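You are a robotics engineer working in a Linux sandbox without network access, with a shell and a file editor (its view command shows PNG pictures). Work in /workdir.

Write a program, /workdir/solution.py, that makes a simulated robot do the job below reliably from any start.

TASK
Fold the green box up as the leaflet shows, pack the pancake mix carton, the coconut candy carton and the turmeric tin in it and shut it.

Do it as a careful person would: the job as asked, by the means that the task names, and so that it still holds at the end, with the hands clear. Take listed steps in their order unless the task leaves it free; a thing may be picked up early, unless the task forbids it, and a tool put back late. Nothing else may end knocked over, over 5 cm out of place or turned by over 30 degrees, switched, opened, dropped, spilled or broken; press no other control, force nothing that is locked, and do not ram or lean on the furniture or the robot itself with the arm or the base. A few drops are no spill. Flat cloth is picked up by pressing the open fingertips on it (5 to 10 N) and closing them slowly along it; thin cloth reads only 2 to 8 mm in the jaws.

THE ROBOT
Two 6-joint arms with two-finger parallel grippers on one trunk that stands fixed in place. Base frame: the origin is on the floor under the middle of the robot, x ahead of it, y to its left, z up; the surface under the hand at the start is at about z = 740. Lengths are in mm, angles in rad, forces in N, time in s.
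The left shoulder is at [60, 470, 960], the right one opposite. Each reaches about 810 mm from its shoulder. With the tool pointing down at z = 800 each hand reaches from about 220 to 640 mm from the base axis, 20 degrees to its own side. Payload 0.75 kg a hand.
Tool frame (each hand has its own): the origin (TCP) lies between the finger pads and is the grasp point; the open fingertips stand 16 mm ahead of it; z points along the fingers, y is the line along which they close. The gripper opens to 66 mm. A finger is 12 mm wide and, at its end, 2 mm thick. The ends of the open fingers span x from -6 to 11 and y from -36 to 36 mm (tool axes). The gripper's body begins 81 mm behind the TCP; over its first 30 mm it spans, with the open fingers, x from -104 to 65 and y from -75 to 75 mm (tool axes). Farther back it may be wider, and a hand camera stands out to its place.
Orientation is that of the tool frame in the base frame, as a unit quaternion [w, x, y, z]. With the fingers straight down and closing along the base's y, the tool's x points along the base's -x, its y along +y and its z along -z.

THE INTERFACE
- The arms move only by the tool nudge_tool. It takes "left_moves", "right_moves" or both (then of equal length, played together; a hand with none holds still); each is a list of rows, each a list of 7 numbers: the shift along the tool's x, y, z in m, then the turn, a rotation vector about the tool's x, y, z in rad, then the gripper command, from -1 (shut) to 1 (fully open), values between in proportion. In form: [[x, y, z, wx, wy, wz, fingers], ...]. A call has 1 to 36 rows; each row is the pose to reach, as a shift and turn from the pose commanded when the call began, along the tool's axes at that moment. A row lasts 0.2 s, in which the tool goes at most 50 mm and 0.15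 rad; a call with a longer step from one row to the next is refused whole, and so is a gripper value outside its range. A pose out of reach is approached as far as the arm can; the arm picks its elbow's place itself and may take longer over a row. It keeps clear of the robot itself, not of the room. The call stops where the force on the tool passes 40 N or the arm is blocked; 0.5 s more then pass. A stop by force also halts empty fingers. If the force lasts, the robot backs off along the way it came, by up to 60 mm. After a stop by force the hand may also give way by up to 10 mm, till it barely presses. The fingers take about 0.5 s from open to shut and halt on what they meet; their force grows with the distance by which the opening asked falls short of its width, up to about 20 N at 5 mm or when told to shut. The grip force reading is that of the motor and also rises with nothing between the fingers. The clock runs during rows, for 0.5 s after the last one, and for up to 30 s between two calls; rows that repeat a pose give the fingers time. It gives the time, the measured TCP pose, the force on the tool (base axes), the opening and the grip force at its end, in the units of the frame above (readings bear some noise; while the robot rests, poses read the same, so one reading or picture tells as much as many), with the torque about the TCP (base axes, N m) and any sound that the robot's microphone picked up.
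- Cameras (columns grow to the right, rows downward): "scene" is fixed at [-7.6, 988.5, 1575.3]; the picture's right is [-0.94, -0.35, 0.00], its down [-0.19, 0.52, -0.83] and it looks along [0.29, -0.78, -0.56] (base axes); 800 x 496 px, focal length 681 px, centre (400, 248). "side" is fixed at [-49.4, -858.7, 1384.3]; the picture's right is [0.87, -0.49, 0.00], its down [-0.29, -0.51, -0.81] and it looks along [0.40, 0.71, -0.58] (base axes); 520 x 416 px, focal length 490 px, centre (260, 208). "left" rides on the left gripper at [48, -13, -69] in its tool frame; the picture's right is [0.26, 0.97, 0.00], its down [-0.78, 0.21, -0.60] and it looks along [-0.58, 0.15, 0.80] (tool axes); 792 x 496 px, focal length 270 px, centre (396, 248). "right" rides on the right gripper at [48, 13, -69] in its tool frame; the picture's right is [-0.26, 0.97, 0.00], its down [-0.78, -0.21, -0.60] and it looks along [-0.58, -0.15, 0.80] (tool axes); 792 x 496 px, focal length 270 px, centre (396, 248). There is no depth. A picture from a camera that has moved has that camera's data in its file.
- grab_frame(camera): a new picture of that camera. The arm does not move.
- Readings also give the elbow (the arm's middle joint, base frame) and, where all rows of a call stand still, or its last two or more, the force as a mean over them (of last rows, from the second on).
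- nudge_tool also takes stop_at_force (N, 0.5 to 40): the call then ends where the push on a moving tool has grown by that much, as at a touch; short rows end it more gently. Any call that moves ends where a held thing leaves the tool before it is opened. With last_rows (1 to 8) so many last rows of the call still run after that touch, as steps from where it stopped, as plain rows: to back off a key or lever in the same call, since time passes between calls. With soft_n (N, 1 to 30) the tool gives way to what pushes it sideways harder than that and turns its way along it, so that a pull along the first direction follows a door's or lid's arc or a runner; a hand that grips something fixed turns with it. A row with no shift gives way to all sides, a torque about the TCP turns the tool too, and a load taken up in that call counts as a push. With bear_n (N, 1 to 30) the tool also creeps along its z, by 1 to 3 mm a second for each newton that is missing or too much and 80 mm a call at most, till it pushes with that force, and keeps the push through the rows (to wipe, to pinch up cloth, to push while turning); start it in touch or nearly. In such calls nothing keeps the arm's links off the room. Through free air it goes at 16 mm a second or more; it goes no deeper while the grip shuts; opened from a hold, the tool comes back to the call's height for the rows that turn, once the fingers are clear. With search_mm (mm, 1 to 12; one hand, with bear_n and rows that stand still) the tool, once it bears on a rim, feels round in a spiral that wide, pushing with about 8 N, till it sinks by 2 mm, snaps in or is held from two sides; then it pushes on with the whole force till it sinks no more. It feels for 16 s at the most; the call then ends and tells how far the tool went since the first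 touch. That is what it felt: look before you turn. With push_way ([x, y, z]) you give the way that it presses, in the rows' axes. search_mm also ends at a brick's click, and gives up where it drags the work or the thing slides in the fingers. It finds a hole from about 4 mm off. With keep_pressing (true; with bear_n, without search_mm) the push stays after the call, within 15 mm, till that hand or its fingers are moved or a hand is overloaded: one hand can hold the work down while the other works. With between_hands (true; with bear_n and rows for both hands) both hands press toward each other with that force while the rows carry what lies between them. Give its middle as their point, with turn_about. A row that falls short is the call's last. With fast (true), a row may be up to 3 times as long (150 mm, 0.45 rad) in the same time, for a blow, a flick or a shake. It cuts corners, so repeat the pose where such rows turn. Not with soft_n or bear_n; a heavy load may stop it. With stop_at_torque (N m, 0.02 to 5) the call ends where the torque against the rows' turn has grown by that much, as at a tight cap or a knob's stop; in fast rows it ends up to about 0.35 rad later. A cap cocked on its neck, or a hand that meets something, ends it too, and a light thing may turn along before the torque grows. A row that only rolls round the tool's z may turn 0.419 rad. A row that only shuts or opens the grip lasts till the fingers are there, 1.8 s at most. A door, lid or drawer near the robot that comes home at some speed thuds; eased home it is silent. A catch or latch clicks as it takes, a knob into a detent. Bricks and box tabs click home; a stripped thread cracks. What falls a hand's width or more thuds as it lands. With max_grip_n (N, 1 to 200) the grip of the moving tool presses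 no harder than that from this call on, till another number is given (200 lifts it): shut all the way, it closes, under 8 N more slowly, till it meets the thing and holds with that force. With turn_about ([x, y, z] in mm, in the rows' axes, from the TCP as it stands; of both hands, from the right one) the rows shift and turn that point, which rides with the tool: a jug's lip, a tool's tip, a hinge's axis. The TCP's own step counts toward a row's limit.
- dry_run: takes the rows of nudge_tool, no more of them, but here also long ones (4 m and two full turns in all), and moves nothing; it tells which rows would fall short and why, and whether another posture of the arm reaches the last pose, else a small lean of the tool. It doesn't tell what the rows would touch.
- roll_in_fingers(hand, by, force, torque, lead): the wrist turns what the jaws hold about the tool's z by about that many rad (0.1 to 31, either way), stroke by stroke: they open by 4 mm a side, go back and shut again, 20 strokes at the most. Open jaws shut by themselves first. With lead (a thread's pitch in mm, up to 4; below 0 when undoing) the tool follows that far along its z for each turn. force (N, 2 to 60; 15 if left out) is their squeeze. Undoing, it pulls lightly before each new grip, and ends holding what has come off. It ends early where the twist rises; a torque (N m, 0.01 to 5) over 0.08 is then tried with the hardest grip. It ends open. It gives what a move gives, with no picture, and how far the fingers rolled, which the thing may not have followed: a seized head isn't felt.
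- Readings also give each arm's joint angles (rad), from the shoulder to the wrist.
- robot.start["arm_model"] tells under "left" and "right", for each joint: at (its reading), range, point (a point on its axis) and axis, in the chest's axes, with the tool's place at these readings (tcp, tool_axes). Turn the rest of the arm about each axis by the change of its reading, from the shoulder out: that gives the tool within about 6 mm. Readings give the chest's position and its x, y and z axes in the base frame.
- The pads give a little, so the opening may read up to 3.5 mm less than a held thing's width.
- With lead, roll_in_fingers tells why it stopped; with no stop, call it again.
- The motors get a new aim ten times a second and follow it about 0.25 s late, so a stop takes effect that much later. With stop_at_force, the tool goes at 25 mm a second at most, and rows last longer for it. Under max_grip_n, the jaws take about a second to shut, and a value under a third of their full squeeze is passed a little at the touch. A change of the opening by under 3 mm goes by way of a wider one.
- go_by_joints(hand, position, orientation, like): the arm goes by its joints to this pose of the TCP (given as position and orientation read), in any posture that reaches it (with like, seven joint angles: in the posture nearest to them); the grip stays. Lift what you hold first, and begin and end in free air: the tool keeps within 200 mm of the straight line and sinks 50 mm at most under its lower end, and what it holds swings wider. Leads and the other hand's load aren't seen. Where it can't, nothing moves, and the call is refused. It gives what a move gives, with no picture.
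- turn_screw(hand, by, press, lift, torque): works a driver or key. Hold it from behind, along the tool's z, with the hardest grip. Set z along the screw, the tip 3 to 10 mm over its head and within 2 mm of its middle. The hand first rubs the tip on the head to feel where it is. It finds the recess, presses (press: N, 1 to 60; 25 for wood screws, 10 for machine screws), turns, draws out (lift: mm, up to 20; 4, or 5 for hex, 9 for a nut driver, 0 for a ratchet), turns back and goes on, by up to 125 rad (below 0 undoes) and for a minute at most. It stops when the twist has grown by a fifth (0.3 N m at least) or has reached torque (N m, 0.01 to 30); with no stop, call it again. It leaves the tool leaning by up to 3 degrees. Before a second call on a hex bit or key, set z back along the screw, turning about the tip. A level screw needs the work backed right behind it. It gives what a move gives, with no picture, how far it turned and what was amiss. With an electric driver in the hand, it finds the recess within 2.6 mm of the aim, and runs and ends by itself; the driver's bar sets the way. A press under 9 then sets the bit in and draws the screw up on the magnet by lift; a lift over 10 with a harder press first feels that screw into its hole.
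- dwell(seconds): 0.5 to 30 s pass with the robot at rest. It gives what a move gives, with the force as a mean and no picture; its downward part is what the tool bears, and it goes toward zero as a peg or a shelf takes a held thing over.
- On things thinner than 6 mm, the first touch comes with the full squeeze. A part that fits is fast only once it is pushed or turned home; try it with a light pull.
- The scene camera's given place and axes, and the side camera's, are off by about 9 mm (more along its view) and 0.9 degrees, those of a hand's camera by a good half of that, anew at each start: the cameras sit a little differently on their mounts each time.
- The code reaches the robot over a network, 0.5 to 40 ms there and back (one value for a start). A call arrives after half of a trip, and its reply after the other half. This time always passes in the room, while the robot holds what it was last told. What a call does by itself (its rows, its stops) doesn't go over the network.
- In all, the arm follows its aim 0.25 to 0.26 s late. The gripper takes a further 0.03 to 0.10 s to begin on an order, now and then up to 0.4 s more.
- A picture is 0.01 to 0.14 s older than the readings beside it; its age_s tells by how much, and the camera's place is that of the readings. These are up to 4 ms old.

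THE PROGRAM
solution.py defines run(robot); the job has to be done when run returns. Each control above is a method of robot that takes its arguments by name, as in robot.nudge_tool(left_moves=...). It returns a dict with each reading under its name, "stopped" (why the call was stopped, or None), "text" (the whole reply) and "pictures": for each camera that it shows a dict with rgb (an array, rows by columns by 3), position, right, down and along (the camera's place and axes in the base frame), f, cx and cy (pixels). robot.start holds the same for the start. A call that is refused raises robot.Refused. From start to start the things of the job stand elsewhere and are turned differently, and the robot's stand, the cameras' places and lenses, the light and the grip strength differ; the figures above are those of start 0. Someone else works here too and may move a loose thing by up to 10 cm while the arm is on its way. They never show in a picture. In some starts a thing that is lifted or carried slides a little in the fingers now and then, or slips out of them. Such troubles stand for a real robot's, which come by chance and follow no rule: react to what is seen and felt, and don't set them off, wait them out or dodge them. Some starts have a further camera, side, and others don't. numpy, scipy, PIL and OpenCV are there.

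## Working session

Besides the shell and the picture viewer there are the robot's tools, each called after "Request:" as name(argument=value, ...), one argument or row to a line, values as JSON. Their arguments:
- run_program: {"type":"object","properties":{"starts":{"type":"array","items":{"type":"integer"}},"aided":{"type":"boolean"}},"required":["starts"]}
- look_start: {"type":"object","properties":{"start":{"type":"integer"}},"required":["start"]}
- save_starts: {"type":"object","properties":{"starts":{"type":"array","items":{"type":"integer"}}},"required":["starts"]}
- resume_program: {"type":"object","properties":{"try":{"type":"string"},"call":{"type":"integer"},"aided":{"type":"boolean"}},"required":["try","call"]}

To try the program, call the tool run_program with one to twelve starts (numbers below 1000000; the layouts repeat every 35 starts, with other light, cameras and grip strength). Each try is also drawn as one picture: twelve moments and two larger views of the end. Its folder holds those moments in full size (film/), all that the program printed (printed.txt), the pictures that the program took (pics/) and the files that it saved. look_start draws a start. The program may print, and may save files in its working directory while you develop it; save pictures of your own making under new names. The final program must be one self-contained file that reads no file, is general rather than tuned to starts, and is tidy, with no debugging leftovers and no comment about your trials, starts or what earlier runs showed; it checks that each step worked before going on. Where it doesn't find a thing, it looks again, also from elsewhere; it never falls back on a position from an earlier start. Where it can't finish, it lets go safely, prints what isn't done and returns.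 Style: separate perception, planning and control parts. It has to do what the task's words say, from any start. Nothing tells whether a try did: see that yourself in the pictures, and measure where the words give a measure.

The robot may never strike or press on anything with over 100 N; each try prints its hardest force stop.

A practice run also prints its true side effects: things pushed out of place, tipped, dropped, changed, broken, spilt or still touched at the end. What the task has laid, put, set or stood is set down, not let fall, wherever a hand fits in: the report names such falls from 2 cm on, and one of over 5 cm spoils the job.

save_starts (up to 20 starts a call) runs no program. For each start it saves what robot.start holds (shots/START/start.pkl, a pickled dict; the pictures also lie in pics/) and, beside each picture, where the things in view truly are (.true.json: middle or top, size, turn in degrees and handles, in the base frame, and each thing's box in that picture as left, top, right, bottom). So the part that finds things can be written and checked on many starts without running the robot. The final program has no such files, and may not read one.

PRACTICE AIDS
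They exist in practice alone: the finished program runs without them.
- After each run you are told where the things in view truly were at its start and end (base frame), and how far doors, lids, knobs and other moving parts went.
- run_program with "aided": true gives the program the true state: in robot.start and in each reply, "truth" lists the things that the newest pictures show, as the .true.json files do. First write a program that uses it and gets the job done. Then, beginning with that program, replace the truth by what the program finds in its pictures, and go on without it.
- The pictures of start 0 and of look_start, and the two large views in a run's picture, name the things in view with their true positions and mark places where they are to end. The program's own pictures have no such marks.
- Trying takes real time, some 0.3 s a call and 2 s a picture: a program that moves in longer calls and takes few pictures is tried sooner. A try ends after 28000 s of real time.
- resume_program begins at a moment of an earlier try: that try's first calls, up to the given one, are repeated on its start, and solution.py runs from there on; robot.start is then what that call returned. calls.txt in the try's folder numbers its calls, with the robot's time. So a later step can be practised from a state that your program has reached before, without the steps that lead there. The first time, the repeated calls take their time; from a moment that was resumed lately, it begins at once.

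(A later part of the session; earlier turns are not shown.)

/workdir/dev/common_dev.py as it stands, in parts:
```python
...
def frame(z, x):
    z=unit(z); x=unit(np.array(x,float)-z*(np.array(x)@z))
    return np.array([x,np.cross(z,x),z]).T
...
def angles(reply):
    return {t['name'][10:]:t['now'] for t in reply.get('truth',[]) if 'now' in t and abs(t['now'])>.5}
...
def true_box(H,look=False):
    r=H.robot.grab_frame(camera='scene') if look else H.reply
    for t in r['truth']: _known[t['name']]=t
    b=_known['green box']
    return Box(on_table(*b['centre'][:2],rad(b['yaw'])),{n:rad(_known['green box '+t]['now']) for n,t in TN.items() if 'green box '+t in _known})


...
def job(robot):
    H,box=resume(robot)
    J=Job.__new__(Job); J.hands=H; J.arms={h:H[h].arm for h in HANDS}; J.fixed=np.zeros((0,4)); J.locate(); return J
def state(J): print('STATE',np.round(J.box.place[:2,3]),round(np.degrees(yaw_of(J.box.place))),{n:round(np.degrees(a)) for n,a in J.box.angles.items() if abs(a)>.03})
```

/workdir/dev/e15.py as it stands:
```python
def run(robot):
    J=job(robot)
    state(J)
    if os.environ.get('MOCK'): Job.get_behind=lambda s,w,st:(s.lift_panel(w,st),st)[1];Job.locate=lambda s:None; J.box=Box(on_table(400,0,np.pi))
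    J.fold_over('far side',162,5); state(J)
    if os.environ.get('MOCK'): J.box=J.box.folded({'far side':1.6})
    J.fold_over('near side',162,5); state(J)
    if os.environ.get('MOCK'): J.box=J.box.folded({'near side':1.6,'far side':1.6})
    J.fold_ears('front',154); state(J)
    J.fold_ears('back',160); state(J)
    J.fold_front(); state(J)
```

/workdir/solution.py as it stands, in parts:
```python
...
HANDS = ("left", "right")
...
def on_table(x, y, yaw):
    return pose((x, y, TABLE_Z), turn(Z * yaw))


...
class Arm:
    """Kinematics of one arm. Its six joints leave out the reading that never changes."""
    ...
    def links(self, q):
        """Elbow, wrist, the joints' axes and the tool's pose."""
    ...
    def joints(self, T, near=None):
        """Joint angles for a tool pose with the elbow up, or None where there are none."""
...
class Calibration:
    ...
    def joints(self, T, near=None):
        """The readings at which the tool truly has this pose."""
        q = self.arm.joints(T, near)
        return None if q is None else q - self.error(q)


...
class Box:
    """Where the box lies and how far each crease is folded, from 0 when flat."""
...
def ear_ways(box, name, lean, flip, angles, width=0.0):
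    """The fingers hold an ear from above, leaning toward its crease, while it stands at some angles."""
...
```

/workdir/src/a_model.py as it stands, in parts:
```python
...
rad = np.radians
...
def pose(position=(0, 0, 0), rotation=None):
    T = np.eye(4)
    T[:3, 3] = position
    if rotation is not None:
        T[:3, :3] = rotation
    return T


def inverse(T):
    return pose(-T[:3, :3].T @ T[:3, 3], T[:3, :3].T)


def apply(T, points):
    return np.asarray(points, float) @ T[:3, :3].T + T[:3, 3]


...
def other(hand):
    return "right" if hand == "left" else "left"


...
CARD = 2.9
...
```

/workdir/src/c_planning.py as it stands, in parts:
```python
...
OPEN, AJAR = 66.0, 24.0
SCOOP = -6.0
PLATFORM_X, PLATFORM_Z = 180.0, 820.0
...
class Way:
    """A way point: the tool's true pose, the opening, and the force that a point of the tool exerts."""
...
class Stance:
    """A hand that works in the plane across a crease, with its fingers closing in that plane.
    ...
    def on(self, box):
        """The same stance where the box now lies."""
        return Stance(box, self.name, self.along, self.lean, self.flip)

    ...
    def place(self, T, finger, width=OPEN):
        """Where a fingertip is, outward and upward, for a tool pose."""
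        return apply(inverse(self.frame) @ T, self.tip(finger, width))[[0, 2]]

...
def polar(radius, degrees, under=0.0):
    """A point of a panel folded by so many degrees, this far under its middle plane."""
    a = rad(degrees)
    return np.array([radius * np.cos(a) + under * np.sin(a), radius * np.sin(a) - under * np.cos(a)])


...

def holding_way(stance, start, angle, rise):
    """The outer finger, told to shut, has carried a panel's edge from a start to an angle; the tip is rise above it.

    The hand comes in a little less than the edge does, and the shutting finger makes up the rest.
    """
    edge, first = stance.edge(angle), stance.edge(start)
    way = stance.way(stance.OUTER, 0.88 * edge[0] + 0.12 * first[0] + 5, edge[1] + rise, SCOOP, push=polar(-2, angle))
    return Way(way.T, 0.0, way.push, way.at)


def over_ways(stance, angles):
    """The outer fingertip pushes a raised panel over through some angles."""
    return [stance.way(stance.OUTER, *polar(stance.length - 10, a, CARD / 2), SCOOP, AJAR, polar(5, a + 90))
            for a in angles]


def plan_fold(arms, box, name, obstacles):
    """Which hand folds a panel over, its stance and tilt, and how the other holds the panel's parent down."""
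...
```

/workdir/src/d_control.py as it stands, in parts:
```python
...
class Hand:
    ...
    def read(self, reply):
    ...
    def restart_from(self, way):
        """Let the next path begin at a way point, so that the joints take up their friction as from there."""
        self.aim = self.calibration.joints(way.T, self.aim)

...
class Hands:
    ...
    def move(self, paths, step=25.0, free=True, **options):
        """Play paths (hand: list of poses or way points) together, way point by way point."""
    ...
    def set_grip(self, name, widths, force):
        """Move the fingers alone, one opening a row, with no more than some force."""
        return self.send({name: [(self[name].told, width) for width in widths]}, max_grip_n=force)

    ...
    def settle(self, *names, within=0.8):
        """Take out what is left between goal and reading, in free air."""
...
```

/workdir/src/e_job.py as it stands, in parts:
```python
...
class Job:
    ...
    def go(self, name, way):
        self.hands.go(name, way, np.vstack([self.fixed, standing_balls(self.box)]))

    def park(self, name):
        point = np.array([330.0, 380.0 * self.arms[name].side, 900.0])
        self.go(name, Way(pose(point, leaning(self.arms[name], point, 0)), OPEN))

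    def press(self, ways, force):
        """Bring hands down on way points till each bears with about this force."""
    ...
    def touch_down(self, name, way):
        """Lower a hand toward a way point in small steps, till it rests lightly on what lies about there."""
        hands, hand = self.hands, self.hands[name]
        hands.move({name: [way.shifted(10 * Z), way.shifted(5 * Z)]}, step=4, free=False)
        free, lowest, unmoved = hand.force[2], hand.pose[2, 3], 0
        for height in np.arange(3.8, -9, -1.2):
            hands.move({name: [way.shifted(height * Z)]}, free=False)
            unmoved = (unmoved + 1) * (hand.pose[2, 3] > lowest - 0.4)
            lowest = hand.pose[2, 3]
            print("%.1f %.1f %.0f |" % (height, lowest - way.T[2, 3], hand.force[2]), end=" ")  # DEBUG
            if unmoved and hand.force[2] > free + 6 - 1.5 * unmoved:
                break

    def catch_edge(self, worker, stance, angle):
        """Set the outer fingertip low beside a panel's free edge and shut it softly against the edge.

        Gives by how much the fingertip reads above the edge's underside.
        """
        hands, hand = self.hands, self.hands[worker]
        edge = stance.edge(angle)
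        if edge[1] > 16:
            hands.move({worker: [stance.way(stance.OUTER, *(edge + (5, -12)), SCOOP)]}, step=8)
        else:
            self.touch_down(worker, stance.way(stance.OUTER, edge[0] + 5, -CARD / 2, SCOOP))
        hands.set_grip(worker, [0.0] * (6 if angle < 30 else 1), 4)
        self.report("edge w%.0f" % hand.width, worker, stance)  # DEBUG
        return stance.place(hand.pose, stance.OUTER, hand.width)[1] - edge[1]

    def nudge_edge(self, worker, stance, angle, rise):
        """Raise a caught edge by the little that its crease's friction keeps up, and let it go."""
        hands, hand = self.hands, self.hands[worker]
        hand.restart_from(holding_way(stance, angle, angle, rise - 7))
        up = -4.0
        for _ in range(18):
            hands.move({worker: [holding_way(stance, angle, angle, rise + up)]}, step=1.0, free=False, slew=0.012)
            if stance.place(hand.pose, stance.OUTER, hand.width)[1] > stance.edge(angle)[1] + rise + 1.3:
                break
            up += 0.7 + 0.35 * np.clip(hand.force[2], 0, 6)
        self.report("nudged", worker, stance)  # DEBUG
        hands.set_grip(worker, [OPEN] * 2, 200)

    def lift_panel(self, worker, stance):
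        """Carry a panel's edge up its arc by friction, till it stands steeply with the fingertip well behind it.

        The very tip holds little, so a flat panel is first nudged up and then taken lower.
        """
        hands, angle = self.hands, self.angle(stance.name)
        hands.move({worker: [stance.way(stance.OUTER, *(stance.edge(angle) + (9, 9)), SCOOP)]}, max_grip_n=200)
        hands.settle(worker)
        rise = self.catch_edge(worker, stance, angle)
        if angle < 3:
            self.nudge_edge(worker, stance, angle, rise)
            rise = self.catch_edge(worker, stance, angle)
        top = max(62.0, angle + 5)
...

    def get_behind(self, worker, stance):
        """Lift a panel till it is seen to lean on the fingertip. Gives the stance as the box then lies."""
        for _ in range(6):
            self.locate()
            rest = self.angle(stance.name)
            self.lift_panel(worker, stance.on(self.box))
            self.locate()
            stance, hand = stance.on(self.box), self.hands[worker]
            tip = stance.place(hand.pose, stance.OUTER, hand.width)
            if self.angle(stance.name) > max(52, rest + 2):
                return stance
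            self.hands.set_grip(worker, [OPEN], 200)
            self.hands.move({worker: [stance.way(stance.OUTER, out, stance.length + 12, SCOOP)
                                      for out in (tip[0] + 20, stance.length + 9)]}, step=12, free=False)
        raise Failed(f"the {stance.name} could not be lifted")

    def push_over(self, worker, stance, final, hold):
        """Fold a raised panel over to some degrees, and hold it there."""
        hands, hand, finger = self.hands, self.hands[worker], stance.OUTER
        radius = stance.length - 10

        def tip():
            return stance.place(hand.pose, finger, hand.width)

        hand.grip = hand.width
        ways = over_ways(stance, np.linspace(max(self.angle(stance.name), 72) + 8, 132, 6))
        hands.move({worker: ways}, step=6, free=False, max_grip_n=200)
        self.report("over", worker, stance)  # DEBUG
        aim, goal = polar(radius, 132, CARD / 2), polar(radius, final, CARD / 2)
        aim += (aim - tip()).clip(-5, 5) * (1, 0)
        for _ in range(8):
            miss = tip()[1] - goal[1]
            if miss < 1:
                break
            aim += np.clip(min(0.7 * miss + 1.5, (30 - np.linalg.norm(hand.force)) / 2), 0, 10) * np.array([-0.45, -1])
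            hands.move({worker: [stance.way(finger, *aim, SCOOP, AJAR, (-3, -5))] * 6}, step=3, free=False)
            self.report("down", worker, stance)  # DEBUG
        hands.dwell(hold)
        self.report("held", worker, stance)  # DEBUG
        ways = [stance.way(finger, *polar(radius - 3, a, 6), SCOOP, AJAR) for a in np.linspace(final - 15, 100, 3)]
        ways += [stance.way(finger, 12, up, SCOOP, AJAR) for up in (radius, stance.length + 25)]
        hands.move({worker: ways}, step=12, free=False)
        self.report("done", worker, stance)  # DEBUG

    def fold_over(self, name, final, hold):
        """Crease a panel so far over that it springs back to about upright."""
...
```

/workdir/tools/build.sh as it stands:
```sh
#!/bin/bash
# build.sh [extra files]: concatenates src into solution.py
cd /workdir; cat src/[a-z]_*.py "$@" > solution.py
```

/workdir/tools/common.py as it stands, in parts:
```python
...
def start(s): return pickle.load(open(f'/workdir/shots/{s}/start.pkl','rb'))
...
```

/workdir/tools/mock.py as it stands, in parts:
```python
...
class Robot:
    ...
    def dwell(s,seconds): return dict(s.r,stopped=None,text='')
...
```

```bash
cd /workdir
python3 - <<'E'
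p='src/c_planning.py'; s=open(p).read()
a=s.index("def holding_way("); b=s.index("def over_ways(")
s=s[:a]+'''def holding_way(stance, angle, up):
    """The outer finger, told to shut, bears on the edge of a panel at some degrees, with its tip so high."""
    way = stance.way(stance.OUTER, stance.edge(angle)[0] + 5, up, SCOOP, push=polar(-2, angle))
    return Way(way.T, 0.0, way.push, way.at)


'''+s[b:]
open(p,'w').write(s)
p='src/e_job.py'; s=open(p).read()
a=s.index("    def catch_edge("); b=s.index("    def get_behind(")
s=s[:a]+'''    def catch_edge(self, worker, stance, angle):
        """Set the outer fingertip low beside a panel's free edge and shut it softly against the edge."""
        edge = stance.edge(angle)
        if edge[1] > 16:
            self.hands.move({worker: [stance.way(stance.OUTER, *(edge + (5, -12)), SCOOP)]}, step=8)
        else:
            self.touch_down(worker, stance.way(stance.OUTER, edge[0] + 5, -CARD / 2, SCOOP))
        self.hands.set_grip(worker, [0.0] * (6 if angle < 30 else 1), 4)
        self.report("edge w%.0f" % self.hands[worker].width, worker, stance)  # DEBUG

    def inch_up(self, worker, stance, angle, height):
        """Raise a caught edge by some mm in small steps, so that the shutting fingers keep up.

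        Gives the angle reached and the height told, or None where the edge slipped off.
        """
        hands, hand = self.hands, self.hands[worker]
        first, width = stance.place(hand.pose, stance.OUTER, hand.width)[1], hand.width
        hand.restart_from(holding_way(stance, angle, first - 7))
        told, reached = first - 4, angle
        for _ in range(40):
            hands.move({worker: [holding_way(stance, reached, told)] * 2}, step=1.0, free=False, slew=0.012, max_grip_n=5)
            risen = stance.place(hand.pose, stance.OUTER, hand.width)[1] - first
            reached = np.degrees(np.arcsin(np.clip(np.sin(rad(angle)) + max(risen, 0) / stance.length, 0, 1)))
            if height > 5: self.report("  %.1f w%.1f" % (told, hand.width), worker, stance)  # DEBUG
            if hand.width < width - 22:
                break
            if risen > height:
                return reached, told
            told += 0.7 + 0.35 * np.clip(hand.force[2], 0, 6) if risen < 1.3 else 2.2
        return None

    def lift_panel(self, worker, stance):
        """Carry a panel's edge up its arc by friction, till it stands steeply with the fingertip well behind it.

        The very tip holds little, so a flat panel is first nudged up by the little that its crease's
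        friction keeps, and then taken lower.
        """
        hands, angle = self.hands, self.angle(stance.name)
        hands.move({worker: [stance.way(stance.OUTER, *(stance.edge(angle) + (9, 9)), SCOOP)]}, max_grip_n=200)
        hands.settle(worker)
        self.catch_edge(worker, stance, angle)
        if angle < 3:
            self.inch_up(worker, stance, angle, 1.3)
            self.report("nudged", worker, stance)  # DEBUG
            hands.set_grip(worker, [OPEN] * 2, 200)
            self.catch_edge(worker, stance, angle)
        held = self.inch_up(worker, stance, angle, 18 if angle < 10 else 3)
        if held:
            angle, told = held
            top, rise = max(62.0, angle + 5), told - stance.edge(angle)[1]
            ways = [holding_way(stance, a, stance.edge(a)[1] + rise) for a in np.linspace(angle, top, int((top - angle) / 2.3) + 2)]
            ways += [holding_way(stance, top + 6, stance.edge(top)[1] + min(rise, -9))]
            hands.move({worker: ways}, step=3, free=False, slew=0.008, max_grip_n=5)
            self.report("raised w%.0f" % hands[worker].width, worker, stance)  # DEBUG

'''+s[b:]
open(p,'w').write(s)
E
cat > dev/e17.py <<'E'
def run(robot):
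    J=job(robot)
    state(J)
    name='near side'
    worker, stance, pin = plan_fold(J.arms, J.box, name, J.fixed)
    print("==", name, worker, stance.along, stance.lean, stance.flip, "pin", np.round(apply(inverse(stance.frame) @ pin.T, pin.at)), np.round(pin.T[:3, 2], 2))
    J.park(other(worker))
    J.go(worker, stance.way(stance.OUTER, stance.length + 8, stance.length + 10, SCOOP))
    J.press({other(worker): pin}, 22)
    J.locate()
    J.lift_panel(worker, stance.on(J.box))
E
tools/build.sh dev/common_dev.py dev/e17.py && N=3 python3 tools/mock.py runs/041_start12 135
```

```text
  -1.5 w0.0 tip [20.5 -0.2] r,u 20.5 -0.2 F [-3. -1.] ang 0.0 [0. 0.]
raised w0 tip [-10.2  25.4] r,u -10.2 25.4 F [-3. -1.] ang 0.0 [0. 0.]

mock time 69 calls 57
```

Request:
resume_program(
  try="runs/041_start12",
  call=135,
  aided=true,
)

```text
start 12: the program ran to its end; ended at 327 s after 43 calls; force stops 0; side effects: kit box is still touched; picture: runs/042_start12/film.png
truly, at the start (base frame, mm): green box middle [459.0, 78.0, 741.0], turned -175.0 degrees; pancake mix carton middle [408.0, -432.0, 752.0], turned -172.0 degrees; green box inside top [459.0, 76.0, 743.0], turned -175.0 degrees; coconut candy carton middle [631.0, 349.0, 750.0], turned -27.0 degrees; turmeric tin middle [300.0, 374.0, 751.0], turned -114.0 degrees; green box right back ear middle [353.0, -55.0, 741.0], turned to 0.0 degrees (shut 90.0, open 0.0); green box right lid wing middle [374.0, -176.0, 741.0], turned to 0.0 degrees (shut 90.0, open 0.0); green box back wall middle [470.0, -45.0, 741.0], turned to -0.0 degrees (shut 90.0, open 0.0); green box right front ear middle [330.0, 189.0, 741.0], turned to -0.0 degrees (shut 90.0, open 0.0); green box right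 side middle [341.0, 67.0, 741.0], turned to 0.0 degrees (shut 90.0, open 0.0); green box lid middle [481.0, -162.0, 741.0], turned to 0.0 degrees (shut 90.0, open 0.0); green box inner wall middle [441.0, 260.0, 741.0], turned to -0.0 degrees (shut 90.0, open 0.0); green box wall top middle [444.0, 230.0, 741.0], turned to -0.0 degrees (shut 90.0, open 0.0); green box front wall middle [447.0, 201.0, 741.0], turned to -0.0 degrees (shut 90.0, open 0.0); green box lid flap middle [492.0, -275.0, 741.0], turned to 0.0 degrees (shut 90.0, open 0.0); green box left back ear middle [588.0, -33.0, 741.0], turned to 0.0 degrees (shut 90.0, open 0.0)
truly, at the end (base frame, mm): green box middle [408.0, 7.0, 741.0], turned -175.0 degrees; pancake mix carton middle [408.0, -432.0, 752.0], turned -172.0 degrees; green box inside top [409.0, 6.0, 743.0], turned -175.0 degrees; coconut candy carton middle [631.0, 349.0, 750.0], turned -27.0 degrees; turmeric tin middle [300.0, 374.0, 751.0], turned -114.0 degrees; green box right side middle [291.0, -4.0, 742.0], turned to 0.4 degrees (shut 90.0, open 0.0); green box left side middle [499.0, 15.0, 768.0], turned to 91.1 degrees (shut 90.0, open 0.0); green box right back ear middle [302.0, -126.0, 742.0], turned to 0.1 degrees (shut 90.0, open 0.0); green box back wall middle [420.0, -116.0, 742.0], turned to 0.2 degrees (shut 90.0, open 0.0); green box left back ear middle [524.0, -102.0, 768.0], turned to -28.3 degrees (shut 90.0, open 0.0); green box front wall middle [397.0, 130.0, 742.0], turned to 0.7 degrees (shut 90.0, open 0.0); green box right front ear middle [280.0, 119.0, 742.0], turned to 0.0 degrees (shut 90.0, open 0.0); green box left front ear middle [500.0, 136.0, 768.0], turned to -23.2 degrees (shut 90.0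, open 0.0); green box wall top middle [395.0, 160.0, 742.0], turned to 0.4 degrees (shut 90.0, open 0.0); green box right lid wing middle [323.0, -246.0, 742.0], turned to 0.1 degrees (shut 90.0, open 0.0); green box lid middle [430.0, -233.0, 742.0], turned to -0.2 degrees (shut 90.0, open 0.0)
truly, parts that move: green box right back ear turns from 90 (shut) to 0 (open) degrees: 0 at the start, 0 to 0.1 on the way, 0.1 at the end; green box right lid wing turns from 90 (shut) to 0 (open) degrees: 0 at the start, 0 to 0.2 on the way, 0.1 at the end; green box back wall turns from 90 (shut) to 0 (open) degrees: -0 at the start, -0 to 0.2 on the way, 0.2 at the end; green box right front ear turns from 90 (shut) to 0 (open) degrees: -0 at the start, -0 to -0 on the way, 0 at the end; green box right side turns from 90 (shut) to 0 (open) degrees: 0 at the start, 0 to 7.4 on the way, 0.4 at the end; green box lid turns from 90 (shut) to 0 (open) degrees: 0 at the start, -0.2 to 0 on the way, -0.2 at the end; green box inner wall turns from 90 (shut) to 0 (open) degrees: -0 at the start, -0 to -0 on the way, -0 at the end; green box wall top turns from 90 (shut) to 0 (open) degrees: -0 at the start, -0 to 0.7 on the way, 0.4 at the end
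resumed at 256.50_485.9_85.7.pkl off 0.60
STATE [403.   6.] -174 {'far side': 91, 'far front ear': -23, 'far back ear': -28}
  plan the near side 6.5
== near side right 40 -10 -1 pin [-105.    0.    1.] [-0.18 -0.72 -0.67]
press {'left': (array([-2.2,  2.5, 21.6]), np.float64(17.3))}
3.8 4.7 1 | 2.6 3.9 1 | 1.4 3.5 1 | 0.2 2.7 4 | -1.0 2.6 4 | -2.2 2.6 6 | edge w49 tip [50.4  1.1] r,u 50.4 1.1 F [ 7. 11.] ang 0.0 [-0. -1.]
nudged tip [50.5  2.5] r,u 50.6 0.9 F [ 4. -3.] ang 1.8 [-1.  0.]
3.8 7.7 1 | 2.6 5.7 0 | 1.4 5.1 1 | 0.2 3.1 1 | -1.0 2.7 6 | -2.2 2.7 8 | edge w47 tip [50.4  1. ] r,u 50.4 -0.2 F [ 7. 12.] ang 1.3 [-1. -2.]
  -3.0 w37.7 tip [50.6  1.3] r,u 50.6 -0.3 F [ 7. -3.] ang 1.8 [-2. -2.]
  -2.3 w37.7 tip [50.6  1.4] r,u 50.6 -0.3 F [ 6. -3.] ang 1.9 [-2. -2.]
  -1.6 w37.4 tip [50.4  1.8] r,u 50.4 -0.1 F [ 5. -3.] ang 2.1 [-2. -2.]
  -0.9 w37.4 tip [50.3  1.9] r,u 50.4 -0.1 F [ 6. -4.] ang 2.3 [-2. -2.]
  -0.2 w32.8 tip [50.1  2.7] r,u 50.2 -0.1 F [ 7. -4.] ang 3.2 [-3. -2.]
  2.0 w29.9 tip [50.1  3.6] r,u 50.2 -0.1 F [ 6. -2.] ang 4.2 [-4. -2.]
  4.2 w29.9 tip [50.   4.1] r,u 50.2 0.0 F [ 7. -4.] ang 4.6 [-4. -2.]
  6.4 w29.6 tip [49.8  6.7] r,u 50.2 0.3 F [ 5. -4.] ang 7.4 [-4. -2.]
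  8.6 w13.3 tip [32.9 15.7] r,u 33.0 15.4 F [-0. -2.] ang 0.4 [-4. -2.]
```

```bash
cd /workdir && tail -32 runs/042_start12/calls.txt | head -3; grep -n grab runs/042_start12/calls.txt | tail -2; cat > dev/e17.py <<'E'
def trial(J,w,S,force,extra,scoop):
    global SCOOP
    H=J.hands; hand=H[w]; J.box=true_box(H); S=S.on(J.box); SCOOP=scoop
    rep=lambda t:J.report(t+' w%.0f'%hand.width,w,S)
    _r=Job.report; Job.report=lambda *a:None
    import io,contextlib
    with contextlib.redirect_stdout(io.StringIO()):
        H.move({w:[S.way(1,*(S.edge(0)+(9,9)),SCOOP)]},max_grip_n=200); H.settle(w)
        J.catch_edge(w,S,0); J.inch_up(w,S,0,1.3); H.set_grip(w,[OPEN]*2,200); J.catch_edge(w,S,0)
    Job.report=_r
    print('--',force,extra,scoop,np.round(H[other(w)].force)); rep('catch')
    first=S.place(hand.pose,1,hand.width)[1]
    hand.restart_from(holding_way(S,0,first-7))
    W=lambda a,up:(lambda v:Way(pose(-extra*S.frame[:3,0])@v.T,0.,v.push,v.at))(holding_way(S,a,up))
    H.move({w:[W(0,first-5)]*2+[W(0,first-3)]*3},step=3,free=False,slew=.008,max_grip_n=force); rep('ready')
    H.move({w:[W(a,first+S.edge(a)[1]-S.edge(0)[1]-1) for a in np.linspace(0,11,10)]},step=3,free=False,slew=.008,max_grip_n=force); rep('11')
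    H.dwell(2); rep('wait')
    H.set_grip(w,[OPEN]*2,200)
    return np.degrees(true_box(H).angles[S.name])
def run(robot):
    J=job(robot)
    S=Stance(J.box,'near side',40,-10,-1)
    for a in [(8,0,-6),(5,5,-6),(11,0,-6),(8,0,0),(8,0,-14),(8,4,-6)]:
        if trial(J,'right',S,*a)>2.5: break
E
tools/build.sh dev/common_dev.py dev/e17.py && N=3 python3 tools/mock.py runs/041_start12 135
```

```text
147 282.2 s nudge_tool
148 283.5 s nudge_tool
149 284.2 s nudge_tool
136:136 256.5 s grab_frame
143:143 278.8 s grab_frame
11 w0 tip [ 17.6 -13.7] r,u 17.6 -13.7 F [-3. -1.] ang 0.0 [0. 0.]
wait w0 tip [ 17.6 -13.7] r,u 17.6 -13.7 F [-3. -1.] ang 0.0 [0. 0.]

mock time 204 calls 211
```

Request:
resume_program(
  try="runs/042_start12",
  call=142,
  aided=true,
)

```text
start 12: the program ran to its end; ended at 526 s after 167 calls; force stops 0; side effects: kit box is still touched; picture: runs/043_start12/film.png
truly, at the start (base frame, mm): green box middle [459.0, 78.0, 741.0], turned -175.0 degrees; pancake mix carton middle [408.0, -432.0, 752.0], turned -172.0 degrees; green box inside top [459.0, 76.0, 743.0], turned -175.0 degrees; coconut candy carton middle [631.0, 349.0, 750.0], turned -27.0 degrees; turmeric tin middle [300.0, 374.0, 751.0], turned -114.0 degrees; green box right back ear middle [353.0, -55.0, 741.0], turned to 0.0 degrees (shut 90.0, open 0.0); green box right lid wing middle [374.0, -176.0, 741.0], turned to 0.0 degrees (shut 90.0, open 0.0); green box back wall middle [470.0, -45.0, 741.0], turned to -0.0 degrees (shut 90.0, open 0.0); green box right front ear middle [330.0, 189.0, 741.0], turned to -0.0 degrees (shut 90.0, open 0.0); green box right side middle [341.0, 67.0, 741.0], turned to 0.0 degrees (shut 90.0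, open 0.0); green box lid middle [481.0, -162.0, 741.0], turned to 0.0 degrees (shut 90.0, open 0.0); green box inner wall middle [441.0, 260.0, 741.0], turned to -0.0 degrees (shut 90.0, open 0.0); green box wall top middle [444.0, 230.0, 741.0], turned to -0.0 degrees (shut 90.0, open 0.0); green box front wall middle [447.0, 201.0, 741.0], turned to -0.0 degrees (shut 90.0, open 0.0); green box lid flap middle [492.0, -275.0, 741.0], turned to 0.0 degrees (shut 90.0, open 0.0); green box left back ear middle [588.0, -33.0, 741.0], turned to 0.0 degrees (shut 90.0, open 0.0)
truly, at the end (base frame, mm): green box middle [435.0, 10.0, 741.0], turned -176.0 degrees; pancake mix carton middle [408.0, -432.0, 752.0], turned -172.0 degrees; green box inside top [435.0, 8.0, 743.0], turned -176.0 degrees; coconut candy carton middle [631.0, 349.0, 750.0], turned -27.0 degrees; turmeric tin middle [300.0, 374.0, 751.0], turned -114.0 degrees; green box right side middle [317.0, 2.0, 742.0], turned to 0.1 degrees (shut 90.0, open 0.0); green box right back ear middle [324.0, -120.0, 742.0], turned to 0.1 degrees (shut 90.0, open 0.0); green box back wall middle [442.0, -113.0, 742.0], turned to 0.2 degrees (shut 90.0, open 0.0); green box left side middle [526.0, 15.0, 768.0], turned to 90.5 degrees (shut 90.0, open 0.0); green box left back ear middle [547.0, -103.0, 768.0], turned to -28.1 degrees (shut 90.0, open 0.0); green box front wall middle [427.0, 133.0, 742.0], turned to 1.0 degrees (shut 90.0, open 0.0); green box right front ear middle [309.0, 125.0, 742.0], turned to -0.0 degrees (shut 90.0, open 0.0); green box left front ear middle [530.0, 136.0, 768.0], turned to -23.0 degrees (shut 90.0, open 0.0); green box wall top middle [425.0, 162.0, 742.0], turned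 to -0.0 degrees (shut 90.0, open 0.0); green box right lid wing middle [342.0, -241.0, 742.0], turned to 0.1 degrees (shut 90.0, open 0.0); green box inner wall middle [423.0, 192.0, 743.0], turned to -0.0 degrees (shut 90.0, open 0.0)
truly, parts that move: green box right back ear turns from 90 (shut) to 0 (open) degrees: 0 at the start, 0 to 0.1 on the way, 0.1 at the end; green box right lid wing turns from 90 (shut) to 0 (open) degrees: 0 at the start, 0 to 0.1 on the way, 0.1 at the end; green box back wall turns from 90 (shut) to 0 (open) degrees: -0 at the start, -0 to 0.2 on the way, 0.2 at the end; green box right front ear turns from 90 (shut) to 0 (open) degrees: -0 at the start, -0 to -0 on the way, -0 at the end; green box right side turns from 90 (shut) to 0 (open) degrees: 0 at the start, 0 to 13.5 on the way, 0.1 at the end; green box lid turns from 90 (shut) to 0 (open) degrees: 0 at the start, -0.2 to 0 on the way, -0.2 at the end; green box inner wall turns from 90 (shut) to 0 (open) degrees: -0 at the start, -0 to -0 on the way, -0 at the end; green box wall top turns from 90 (shut) to 0 (open) degrees: -0 at the start, -0 to 0.6 on the way, -0 at the end
resumed at 278.80_430.9_-48.1.pkl off 0.60
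-- 8 0 -6 [-1.  2. 24.]
catch w51 tip [50.8  1. ] r,u 50.8 -0.1 F [ 8. 15.] ang 1.3 [-1.  0.]
ready w36 tip [49.9  1.5] r,u 49.9 -0.2 F [ 8. -3.] ang 2.0 [-1. -2.]
11 w19 tip [49.9  9.2] r,u 50.8 0.3 F [ 7. -4.] ang 10.1 [-7. -0.]
wait w12 tip [49.1 10.2] r,u 50.2 0.6 F [ 7. -4.] ang 11.1 [-9. -2.]
-- 5 5 -6 [ 2.  1. 23.]
catch w47 tip [49.7  1. ] r,u 49.7 -0.1 F [ 7. 11.] ang 1.2 [-0. -1.]
ready w44 tip [50.6  1.4] r,u 50.6 -0.3 F [ 8. -2.] ang 1.9 [-1. -1.]
11 w44 tip [49.9  8.3] r,u 50.6 -0.0 F [ 5. -5.] ang 9.4 [-1. -1.]
wait w44 tip [49.5  8.9] r,u 50.3 -0.1 F [ 6. -4.] ang 10.3 [-1. -1.]
-- 11 0 -6 [ 3.  2. 23.]
catch w48 tip [49.8  0.9] r,u 49.8 -0.2 F [ 7. 11.] ang 1.3 [0. 0.]
ready w34 tip [50.3  1.4] r,u 50.3 -0.2 F [ 9. -2.] ang 1.8 [-1.  0.]
11 w15 tip [48.6  8.3] r,u 49.3 0.4 F [ 8. -4.] ang 9.3 [-6. -1.]
wait w0 tip [32.5 17.2] r,u 32.6 17.1 F [-0. -1.] ang 0.2 [-11.   1.]
-- 8 0 0 [ 2.  1. 22.]
catch w61 tip [50.7  1.9] r,u 50.7 1.8 F [2. 9.] ang 0.1 [0. 0.]
ready w49 tip [50.3  3. ] r,u 50.4 2.1 F [ 5. -1.] ang 1.0 [0. 0.]
11 w16 tip [26.8 15.5] r,u 27.0 15.2 F [-2. -1.] ang 0.7 [0. 0.]
wait w0 tip [18.  16.4] r,u 18.2 16.1 F [-2. -3.] ang 0.7 [0. 0.]
-- 8 0 -14 [ 3.  1. 22.]
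catch w45 tip [50.1  1.1] r,u 50.1 -0.1 F [ 6. 10.] ang 1.4 [-1. -2.]
ready w33 tip [50.2  2. ] r,u 50.2 -0.2 F [ 7. -3.] ang 2.6 [-3. -2.]
11 w21 tip [49.4 10.9] r,u 50.6 0.1 F [ 9. -5.] ang 12.3 [-5. -2.]
wait w17 tip [48.5 11.9] r,u 50.0 0.2 F [ 8. -5.] ang 13.5 [-5. -2.]
-- 8 4 -6 [ 3.  1. 22.]
catch w50 tip [50.8  0.6] r,u 50.8 -0.5 F [ 7. 13.] ang 1.3 [-1.  0.]
ready w43 tip [50.3  1.5] r,u 50.3 -0.4 F [ 9. -0.] ang 2.1 [-1.  0.]
11 w34 tip [49.8  7.5] r,u 50.4 -0.3 F [10. -4.] ang 8.9 [-2.  0.]
wait w31 tip [49.1  8.2] r,u 49.8 -0.2 F [ 9. -4.] ang 9.7 [-3. -1.]
```

```bash
cd /workdir
python3 - <<'E'
p='src/c_planning.py'; s=open(p).read()
a=s.index("def holding_way("); b=s.index("def over_ways(")
s=s[:a]+'''def holding_way(stance, angle, up, inward=0.0):
    """The outer finger, told to shut, bears on the edge of a panel at some degrees, with its tip so high."""
    way = stance.way(stance.OUTER, stance.edge(angle)[0] + 5 - inward, up, SCOOP, push=polar(-2, angle))
    return Way(way.T, 0.0, way.push, way.at)


'''+s[b:]
s=s.replace("SCOOP = -6.0","SCOOP = -11.0")
s=s.replace("*polar(stance.length - 10, a, CARD / 2), SCOOP, AJAR, polar(5, a + 90))","*polar(stance.length - 10, a, CARD / 2), SCOOP / 2, AJAR, polar(5, a + 90))")
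open(p,'w').write(s)
p='src/e_job.py'; s=open(p).read()
a=s.index("    def inch_up("); b=s.index("    def get_behind(")
s=s[:a]+'''    def nudge_edge(self, worker, stance, angle):
        """Raise a caught edge by the little that its crease's friction keeps up, and let it go."""
        hands, hand = self.hands, self.hands[worker]
        first = stance.place(hand.pose, stance.OUTER, hand.width)[1]
        hand.restart_from(holding_way(stance, angle, first - 7))
        up = first - 4
        for _ in range(18):
            hands.move({worker: [holding_way(stance, angle, up)]}, step=1.0, free=False, slew=0.012)
            if stance.place(hand.pose, stance.OUTER, hand.width)[1] > first + 1.3:
                break
            up += 0.7 + 0.35 * np.clip(hand.force[2], 0, 6)
        self.report("nudged", worker, stance)  # DEBUG
        hands.set_grip(worker, [OPEN] * 2, 200)

    def lift_panel(self, worker, stance):
        """Carry a panel's edge up its arc by friction, till it stands steeply with the fingertip well behind it.

        The very tip holds little, so a flat panel is first nudged up and then taken lower.
        """
        hands, hand, angle = self.hands, self.hands[worker], self.angle(stance.name)
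        hands.move({worker: [stance.way(stance.OUTER, *(stance.edge(angle) + (9, 9)), SCOOP)]}, max_grip_n=200)
        hands.settle(worker)
        self.catch_edge(worker, stance, angle)
        if angle < 3:
            self.nudge_edge(worker, stance, angle)
            self.catch_edge(worker, stance, angle)
        first = stance.place(hand.pose, stance.OUTER, hand.width)[1]
        top, rise = max(62.0, angle + 5), first - stance.edge(angle)[1] - 1
        hand.restart_from(holding_way(stance, angle, first - 7))
        ways = [holding_way(stance, angle, first - low, 5) for low in (5, 5, 3, 3, 3)]
        ways += [holding_way(stance, a, stance.edge(a)[1] + rise, 5)
                 for a in angle + (top - angle) * np.linspace(0, 1, int((top - angle) / 2.3) + 2) ** 1.25]
        ways += [holding_way(stance, top + 4, stance.edge(top)[1] + min(rise, -9), 5)]
        hands.move({worker: ways}, step=4, free=False, slew=0.008, max_grip_n=5)
        self.report("raised w%.0f" % hand.width, worker, stance)  # DEBUG

'''+s[b:]
s=s.replace("stance.way(finger, *aim, SCOOP, AJAR, (-3, -5))","stance.way(finger, *aim, SCOOP / 2, AJAR, (-3, -5))")
s=s.replace("stance.way(finger, *polar(radius - 3, a, 6), SCOOP, AJAR)","stance.way(finger, *polar(radius - 3, a, 6), SCOOP / 2, AJAR)")
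s=s.replace("stance.way(finger, 12, up, SCOOP, AJAR)","stance.way(finger, 12, up, SCOOP / 2, AJAR)")
s=s.replace("""            print("%.1f %.1f %.0f |" % (height, lowest - way.T[2, 3], hand.force[2]), end=" ")  # DEBUG
""","")
open(p,'w').write(s)
p='dev/e15.py'; s=open(p).read()
s=s.replace("    J.fold_over('far side',162,5); state(J)\n","    if J.angle('far side')<80: J.fold_over('far side',162,5); state(J)\n")
open(p,'w').write(s)
E
tools/build.sh dev/common_dev.py dev/e15.py && N=300 python3 tools/mock.py runs/041_start12 135 | grep -E "plan|==|mock"
```

```text
  plan the far side 9.0
== far side left 78 -40 -1 pin [-105.   -0.    1.] [ 0.26  0.43 -0.87]
  plan the near side 16.6
== near side right 0 -10 1 pin [-90. -15.   1.] [-0.17 -0.72 -0.67]
  plan the near front ear 0.0
  plan the far front ear 3.3
  plan holding the box 1.9
  plan the near back ear 0.0
  plan the far back ear 3.3
  plan holding the box 1.9
  plan the front wall 0.0
  plan holding the box 1.3
== front 0 1 pin [-0. 45.  3.] [ 0.21  0.27 -0.94]
mock time 328 calls 217
```

Request:
resume_program(
  try="runs/041_start12",
  call=135,
  aided=true,
)

```text
start 12: the program crashed; ended at 408 s after 87 calls; force stops 0; side effects: none; picture: runs/044_start12/film.png
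truly, at the start (base frame, mm): green box middle [459.0, 78.0, 741.0], turned -175.0 degrees; pancake mix carton middle [408.0, -432.0, 752.0], turned -172.0 degrees; green box inside top [459.0, 76.0, 743.0], turned -175.0 degrees; coconut candy carton middle [631.0, 349.0, 750.0], turned -27.0 degrees; turmeric tin middle [300.0, 374.0, 751.0], turned -114.0 degrees; green box right back ear middle [353.0, -55.0, 741.0], turned to 0.0 degrees (shut 90.0, open 0.0); green box right lid wing middle [374.0, -176.0, 741.0], turned to 0.0 degrees (shut 90.0, open 0.0); green box back wall middle [470.0, -45.0, 741.0], turned to -0.0 degrees (shut 90.0, open 0.0); green box right front ear middle [330.0, 189.0, 741.0], turned to -0.0 degrees (shut 90.0, open 0.0); green box right side middle [341.0, 67.0, 741.0], turned to 0.0 degrees (shut 90.0, open 0.0); green box lid middle [481.0, -162.0, 741.0], turned to 0.0 degrees (shut 90.0, open 0.0); green box inner wall middle [441.0, 260.0, 741.0], turned to -0.0 degrees (shut 90.0, open 0.0); green box wall top middle [444.0, 230.0, 741.0], turned to -0.0 degrees (shut 90.0, open 0.0); green box front wall middle [447.0, 201.0, 741.0], turned to -0.0 degrees (shut 90.0, open 0.0); green box lid flap middle [492.0, -275.0, 741.0], turned to 0.0 degrees (shut 90.0, open 0.0); green box left back ear middle [588.0, -33.0, 741.0], turned to 0.0 degrees (shut 90.0, open 0.0)
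truly, at the end (base frame, mm): green box middle [411.0, 9.0, 742.0], turned -175.0 degrees; pancake mix carton middle [408.0, -432.0, 752.0], turned -172.0 degrees; green box inside top [411.0, 7.0, 743.0], turned -175.0 degrees; coconut candy carton middle [631.0, 349.0, 750.0], turned -27.0 degrees; turmeric tin middle [300.0, 374.0, 751.0], turned -114.0 degrees; green box right back ear middle [313.0, -116.0, 769.0], turned to -40.4 degrees (shut 90.0, open 0.0); green box back wall middle [422.0, -114.0, 741.0], turned to -0.0 degrees (shut 90.0, open 0.0); green box left side middle [501.0, 17.0, 768.0], turned to 91.1 degrees (shut 90.0, open 0.0); green box right side middle [322.0, 1.0, 768.0], turned to 94.8 degrees (shut 90.0, open 0.0); green box left back ear middle [526.0, -100.0, 768.0], turned to -28.3 degrees (shut 90.0, open 0.0); green box front wall middle [399.0, 132.0, 742.0], turned to 0.2 degrees (shut 90.0, open 0.0); green box right lid wing middle [326.0, -245.0, 742.0], turned to 0.1 degrees (shut 90.0, open 0.0); green box left front ear middle [502.0, 138.0, 768.0], turned to -23.2 degrees (shut 90.0, open 0.0); green box lid middle [433.0, -231.0, 741.0], turned to 0.0 degrees (shut 90.0, open 0.0); green box right front ear middle [292.0, 114.0, 770.0], turned to -41.8 degrees (shut 90.0, open 0.0); green box wall top middle [397.0, 161.0, 742.0], turned to 0.4 degrees (shut 90.0, open 0.0)
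truly, parts that move: green box right back ear turns from 90 (shut) to 0 (open) degrees: 0 at the start, -72.5 to 0.1 on the way, -40.4 at the end; green box right lid wing turns from 90 (shut) to 0 (open) degrees: 0 at the start, 0 to 0.1 on the way, 0.1 at the end; green box back wall turns from 90 (shut) to 0 (open) degrees: -0 at the start, -0 to 0.2 on the way, -0 at the end; green box right front ear turns from 90 (shut) to 0 (open) degrees: -0 at the start, -75.1 to -0 on the way, -41.8 at the end; green box right side turns from 90 (shut) to 0 (open) degrees: 0 at the start, 0 to 159.9 on the way, 94.8 at the end; green box lid turns from 90 (shut) to 0 (open) degrees: 0 at the start, -0.2 to 0 on the way, 0 at the end; green box inner wall turns from 90 (shut) to 0 (open) degrees: -0 at the start, -0 to -0 on the way, -0 at the end; green box wall top turns from 90 (shut) to 0 (open) degrees: -0 at the start, -0 to 0.6 on the way, 0.4 at the end
resumed at 256.50_485.9_85.7.pkl off 0.60
STATE [403.   6.] -174 {'far side': 91, 'far front ear': -23, 'far back ear': -28}
  plan the near side 8.2
== near side right 78 -10 -1 pin [-105.  -15.    1.] [ 0.11 -0.63 -0.77]
press {'left': (array([-1.4,  1.1, 20.4]), 13.2)}
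edge w52 tip [49.7  0.8] r,u 49.7 0.8 F [9. 8.] ang 0.0 [ 0. -2.]
nudged tip [50.1  2.8] r,u 50.2 1.2 F [ 3. -3.] ang 1.9 [-1. -1.]
edge w50 tip [49.5  1.1] r,u 49.5 0.2 F [ 8. 10.] ang 1.1 [-1. -2.]
raised w0 tip [-11.4  51.5] r,u -11.4 51.5 F [2. 2.] ang 0.0 [-2. -2.]
edge w46 tip [49.6  1. ] r,u 49.6 1.0 F [ 8. 10.] ang 0.0 [-1.  0.]
nudged tip [49.8  2.7] r,u 49.9 1.0 F [ 5. -3.] ang 2.0 [-2. -1.]
edge w43 tip [50.3  1. ] r,u 50.3 -0.7 F [7. 9.] ang 2.0 [-3. -1.]
raised w0 tip [-7.6 50.3] r,u -4.3 50.7 F [2. 1.] ang 3.8 [-4. -1.]
edge w50 tip [49.5  1. ] r,u 49.4 -2.4 F [ 8. 13.] ang 3.9 [0. 0.]
raised w31 tip [ 7.9 48.6] r,u 49.2 1.3 F [6. 1.] ang 79.3 [-1. -1.]
over tip [-26.3  33. ] r,u 42.2 -0.2 F [6. 4.] ang 128.9 [0. 0.]
down tip [-33.9  25.7] r,u 42.6 -0.4 F [ 8. 12.] ang 143.5 [0. 0.]
down tip [-38.7  18. ] r,u 42.6 -1.0 F [ 8. 12.] ang 156.4 [0. 0.]
down tip [-39.8  15.7] r,u 42.7 -1.0 F [11. 14.] ang 159.9 [0. 0.]
held tip [-40.1  15.7] r,u 43.0 -1.0 F [10. 15.] ang 159.9 [0. 0.]
done tip [11.4 78.6] r,u 77.4 -17.9 F [ 1. -2.] ang 94.8 [0. 0.]
STATE [411.   9.] -175 {'near side': 95, 'near front ear': -42, 'near back ear': -40, 'far side': 91, 'far front ear': -23, 'far back ear': -28}
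Traceback (most recent call last):
  File "solution.py", line 1316, in run
    J.fold_ears('front',154); state(J)
    ~~~~~~~~~~~^^^^^^^^^^^^^
  File "solution.py", line 1158, in fold_ears
    worker, holds, pin = plan_ears(self.arms, self.box, end, self.fixed)
                         ~~~~~~~~~^^^^^^^^^^^^^^^^^^^^^^^^^^^^^^^^^^^^^^
  File "solution.py", line 715, in plan_ears
    holds[name], balls = best_of(rank(arms[worker], options, [(obstacles, 15, 0)]), "the " + name)
                         ~~~~~~~^^^^^^^^^^^^^^^^^^^^^^^^^^^^^^^^^^^^^^^^^^^^^^^^^^^^^^^^^^^^^^^^^^
  File "solution.py", line 597, in best_of
    raise Failed(f"no arm posture was found for {what}")
<run_path>.Failed: no arm posture was found for the near front ear
```

```bash
cd /workdir
tail -3 runs/044_start12/calls.txt; cat > tools/t6.py <<'E'
import sys,io,contextlib,time; sys.path[:0]=['/workdir','/workdir/tools']
import numpy as np, solution as S, common
from solution import *
s0=common.start(0); arms={h:Arm(h,s0) for h in HANDS}
print(np.round(arms['left'].limits,2).T)
b=Box(on_table(411,9,rad(-175)),{k:rad(v) for k,v in {'near side': 95, 'near front ear': -42, 'near back ear': -40, 'far side': 91, 'far front ear': -23, 'far back ear': -28}.items()})
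for name,h in (('near front ear','left'),('far front ear','left'),('near back ear','right'),('far back ear','right')):
  for lean,flip in product((0,12),(1,-1)):
    ways=ear_ways(b,name,lean,flip,np.linspace(-45,160,9)); 
    print(name,lean,flip,[None if q is None else (round(q[5],1),int(np.linalg.norm(arms[h].links(q)[1]-arms[h].shoulder))) for q in [arms[h].joints(w.T) for w in ways]])
E
python3 tools/t6.py | sed 's/np.float64//g'
```

```text
220 406.9 s nudge_tool
221 408.4 s nudge_tool
222 408.4 s grab_frame
[[-3.05 -1.82  0.03 -3.05 -1.83 -3.05]
 [ 3.05  1.22  3.11  3.05  2.2   3.05]]
near front ear 0 1 [((0.2), 422), ((-0.2), 417), ((-0.7), 421), ((-1.1), 435), ((-1.6), 452), ((-2.0), 469), ((-2.5), 483), ((-2.9), 491), ((3.0), 492)]
near front ear 0 -1 [((-2.9), 411), ((2.9), 405), ((2.5), 412), ((2.0), 430), ((1.5), 452), ((1.1), 474), ((0.7), 491), ((0.3), 502), ((-0.1), 503)]
near front ear 12 1 [((0.2), 464), ((-0.2), 460), ((-0.5), 457), ((-0.9), 455), ((-1.3), 453), ((-1.8), 451), ((-2.2), 449), ((-2.8), 447), ((2.9), 447)]
near front ear 12 -1 [((-2.9), 453), ((3.0), 449), ((2.6), 448), ((2.2), 450), ((1.8), 452), ((1.3), 455), ((0.9), 457), ((0.4), 458), ((-0.2), 458)]
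far front ear 0 1 [((1.5), 563), ((1.9), 543), ((2.4), 526), ((2.9), 515), ((-2.9), 515), ((-2.4), 525), ((-2.0), 543), ((-1.5), 566), ((-1.1), 587)]
far front ear 0 -1 [((-1.6), 563), ((-1.2), 547), ((-0.7), 534), ((-0.3), 526), ((0.2), 526), ((0.7), 534), ((1.2), 548), ((1.6), 565), ((2.1), 582)]
far front ear 12 1 [((1.6), 561), ((2.1), 560), ((2.5), 560), ((2.9), 558), ((-2.9), 558), ((-2.5), 559), ((-2.1), 561), ((-1.6), 564), ((-1.2), 566)]
far front ear 12 -1 [((-1.5), 561), ((-1.1), 565), ((-0.6), 568), ((-0.2), 569), ((0.2), 569), ((0.6), 568), ((1.0), 566), ((1.5), 564), ((1.9), 562)]
near back ear 0 1 [None, ((2.7), 420), ((2.2), 431), ((1.8), 451), ((1.3), 473), ((0.9), 494), ((0.5), 508), ((0.1), 514), ((-0.3), 512)]
near back ear 0 -1 [((0.0), 433), ((-0.4), 431), ((-0.9), 438), ((-1.3), 453), ((-1.8), 471), ((-2.2), 486), ((-2.6), 498), None, ((2.8), 501)]
near back ear 12 1 [None, ((2.8), 461), ((2.4), 460), ((2.0), 462), ((1.6), 464), ((1.1), 467), ((0.6), 469), ((0.1), 469), ((-0.4), 469)]
near back ear 12 -1 [((0.0), 477), ((-0.3), 472), ((-0.7), 467), ((-1.1), 465), ((-1.5), 463), ((-2.0), 460), ((-2.5), 459), ((-3.0), 458), ((2.7), 458)]
far back ear 0 1 [None, ((-1.3), 587), ((-0.9), 573), ((-0.4), 562), ((0.1), 559), ((0.5), 565), ((1.0), 577), ((1.5), 593), None]
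far back ear 0 -1 [None, ((1.8), 585), ((2.2), 566), ((2.7), 552), None, ((-2.6), 555), ((-2.1), 571), ((-1.7), 592), None]
far back ear 12 1 [((-1.7), 594), ((-1.2), 599), None, None, None, None, None, ((1.4), 599), ((1.8), 597)]
far back ear 12 -1 [((1.4), 596), ((1.9), 595), ((2.3), 594), ((2.8), 593), None, ((-2.6), 593), ((-2.2), 595), ((-1.7), 597), ((-1.3), 600)]
```

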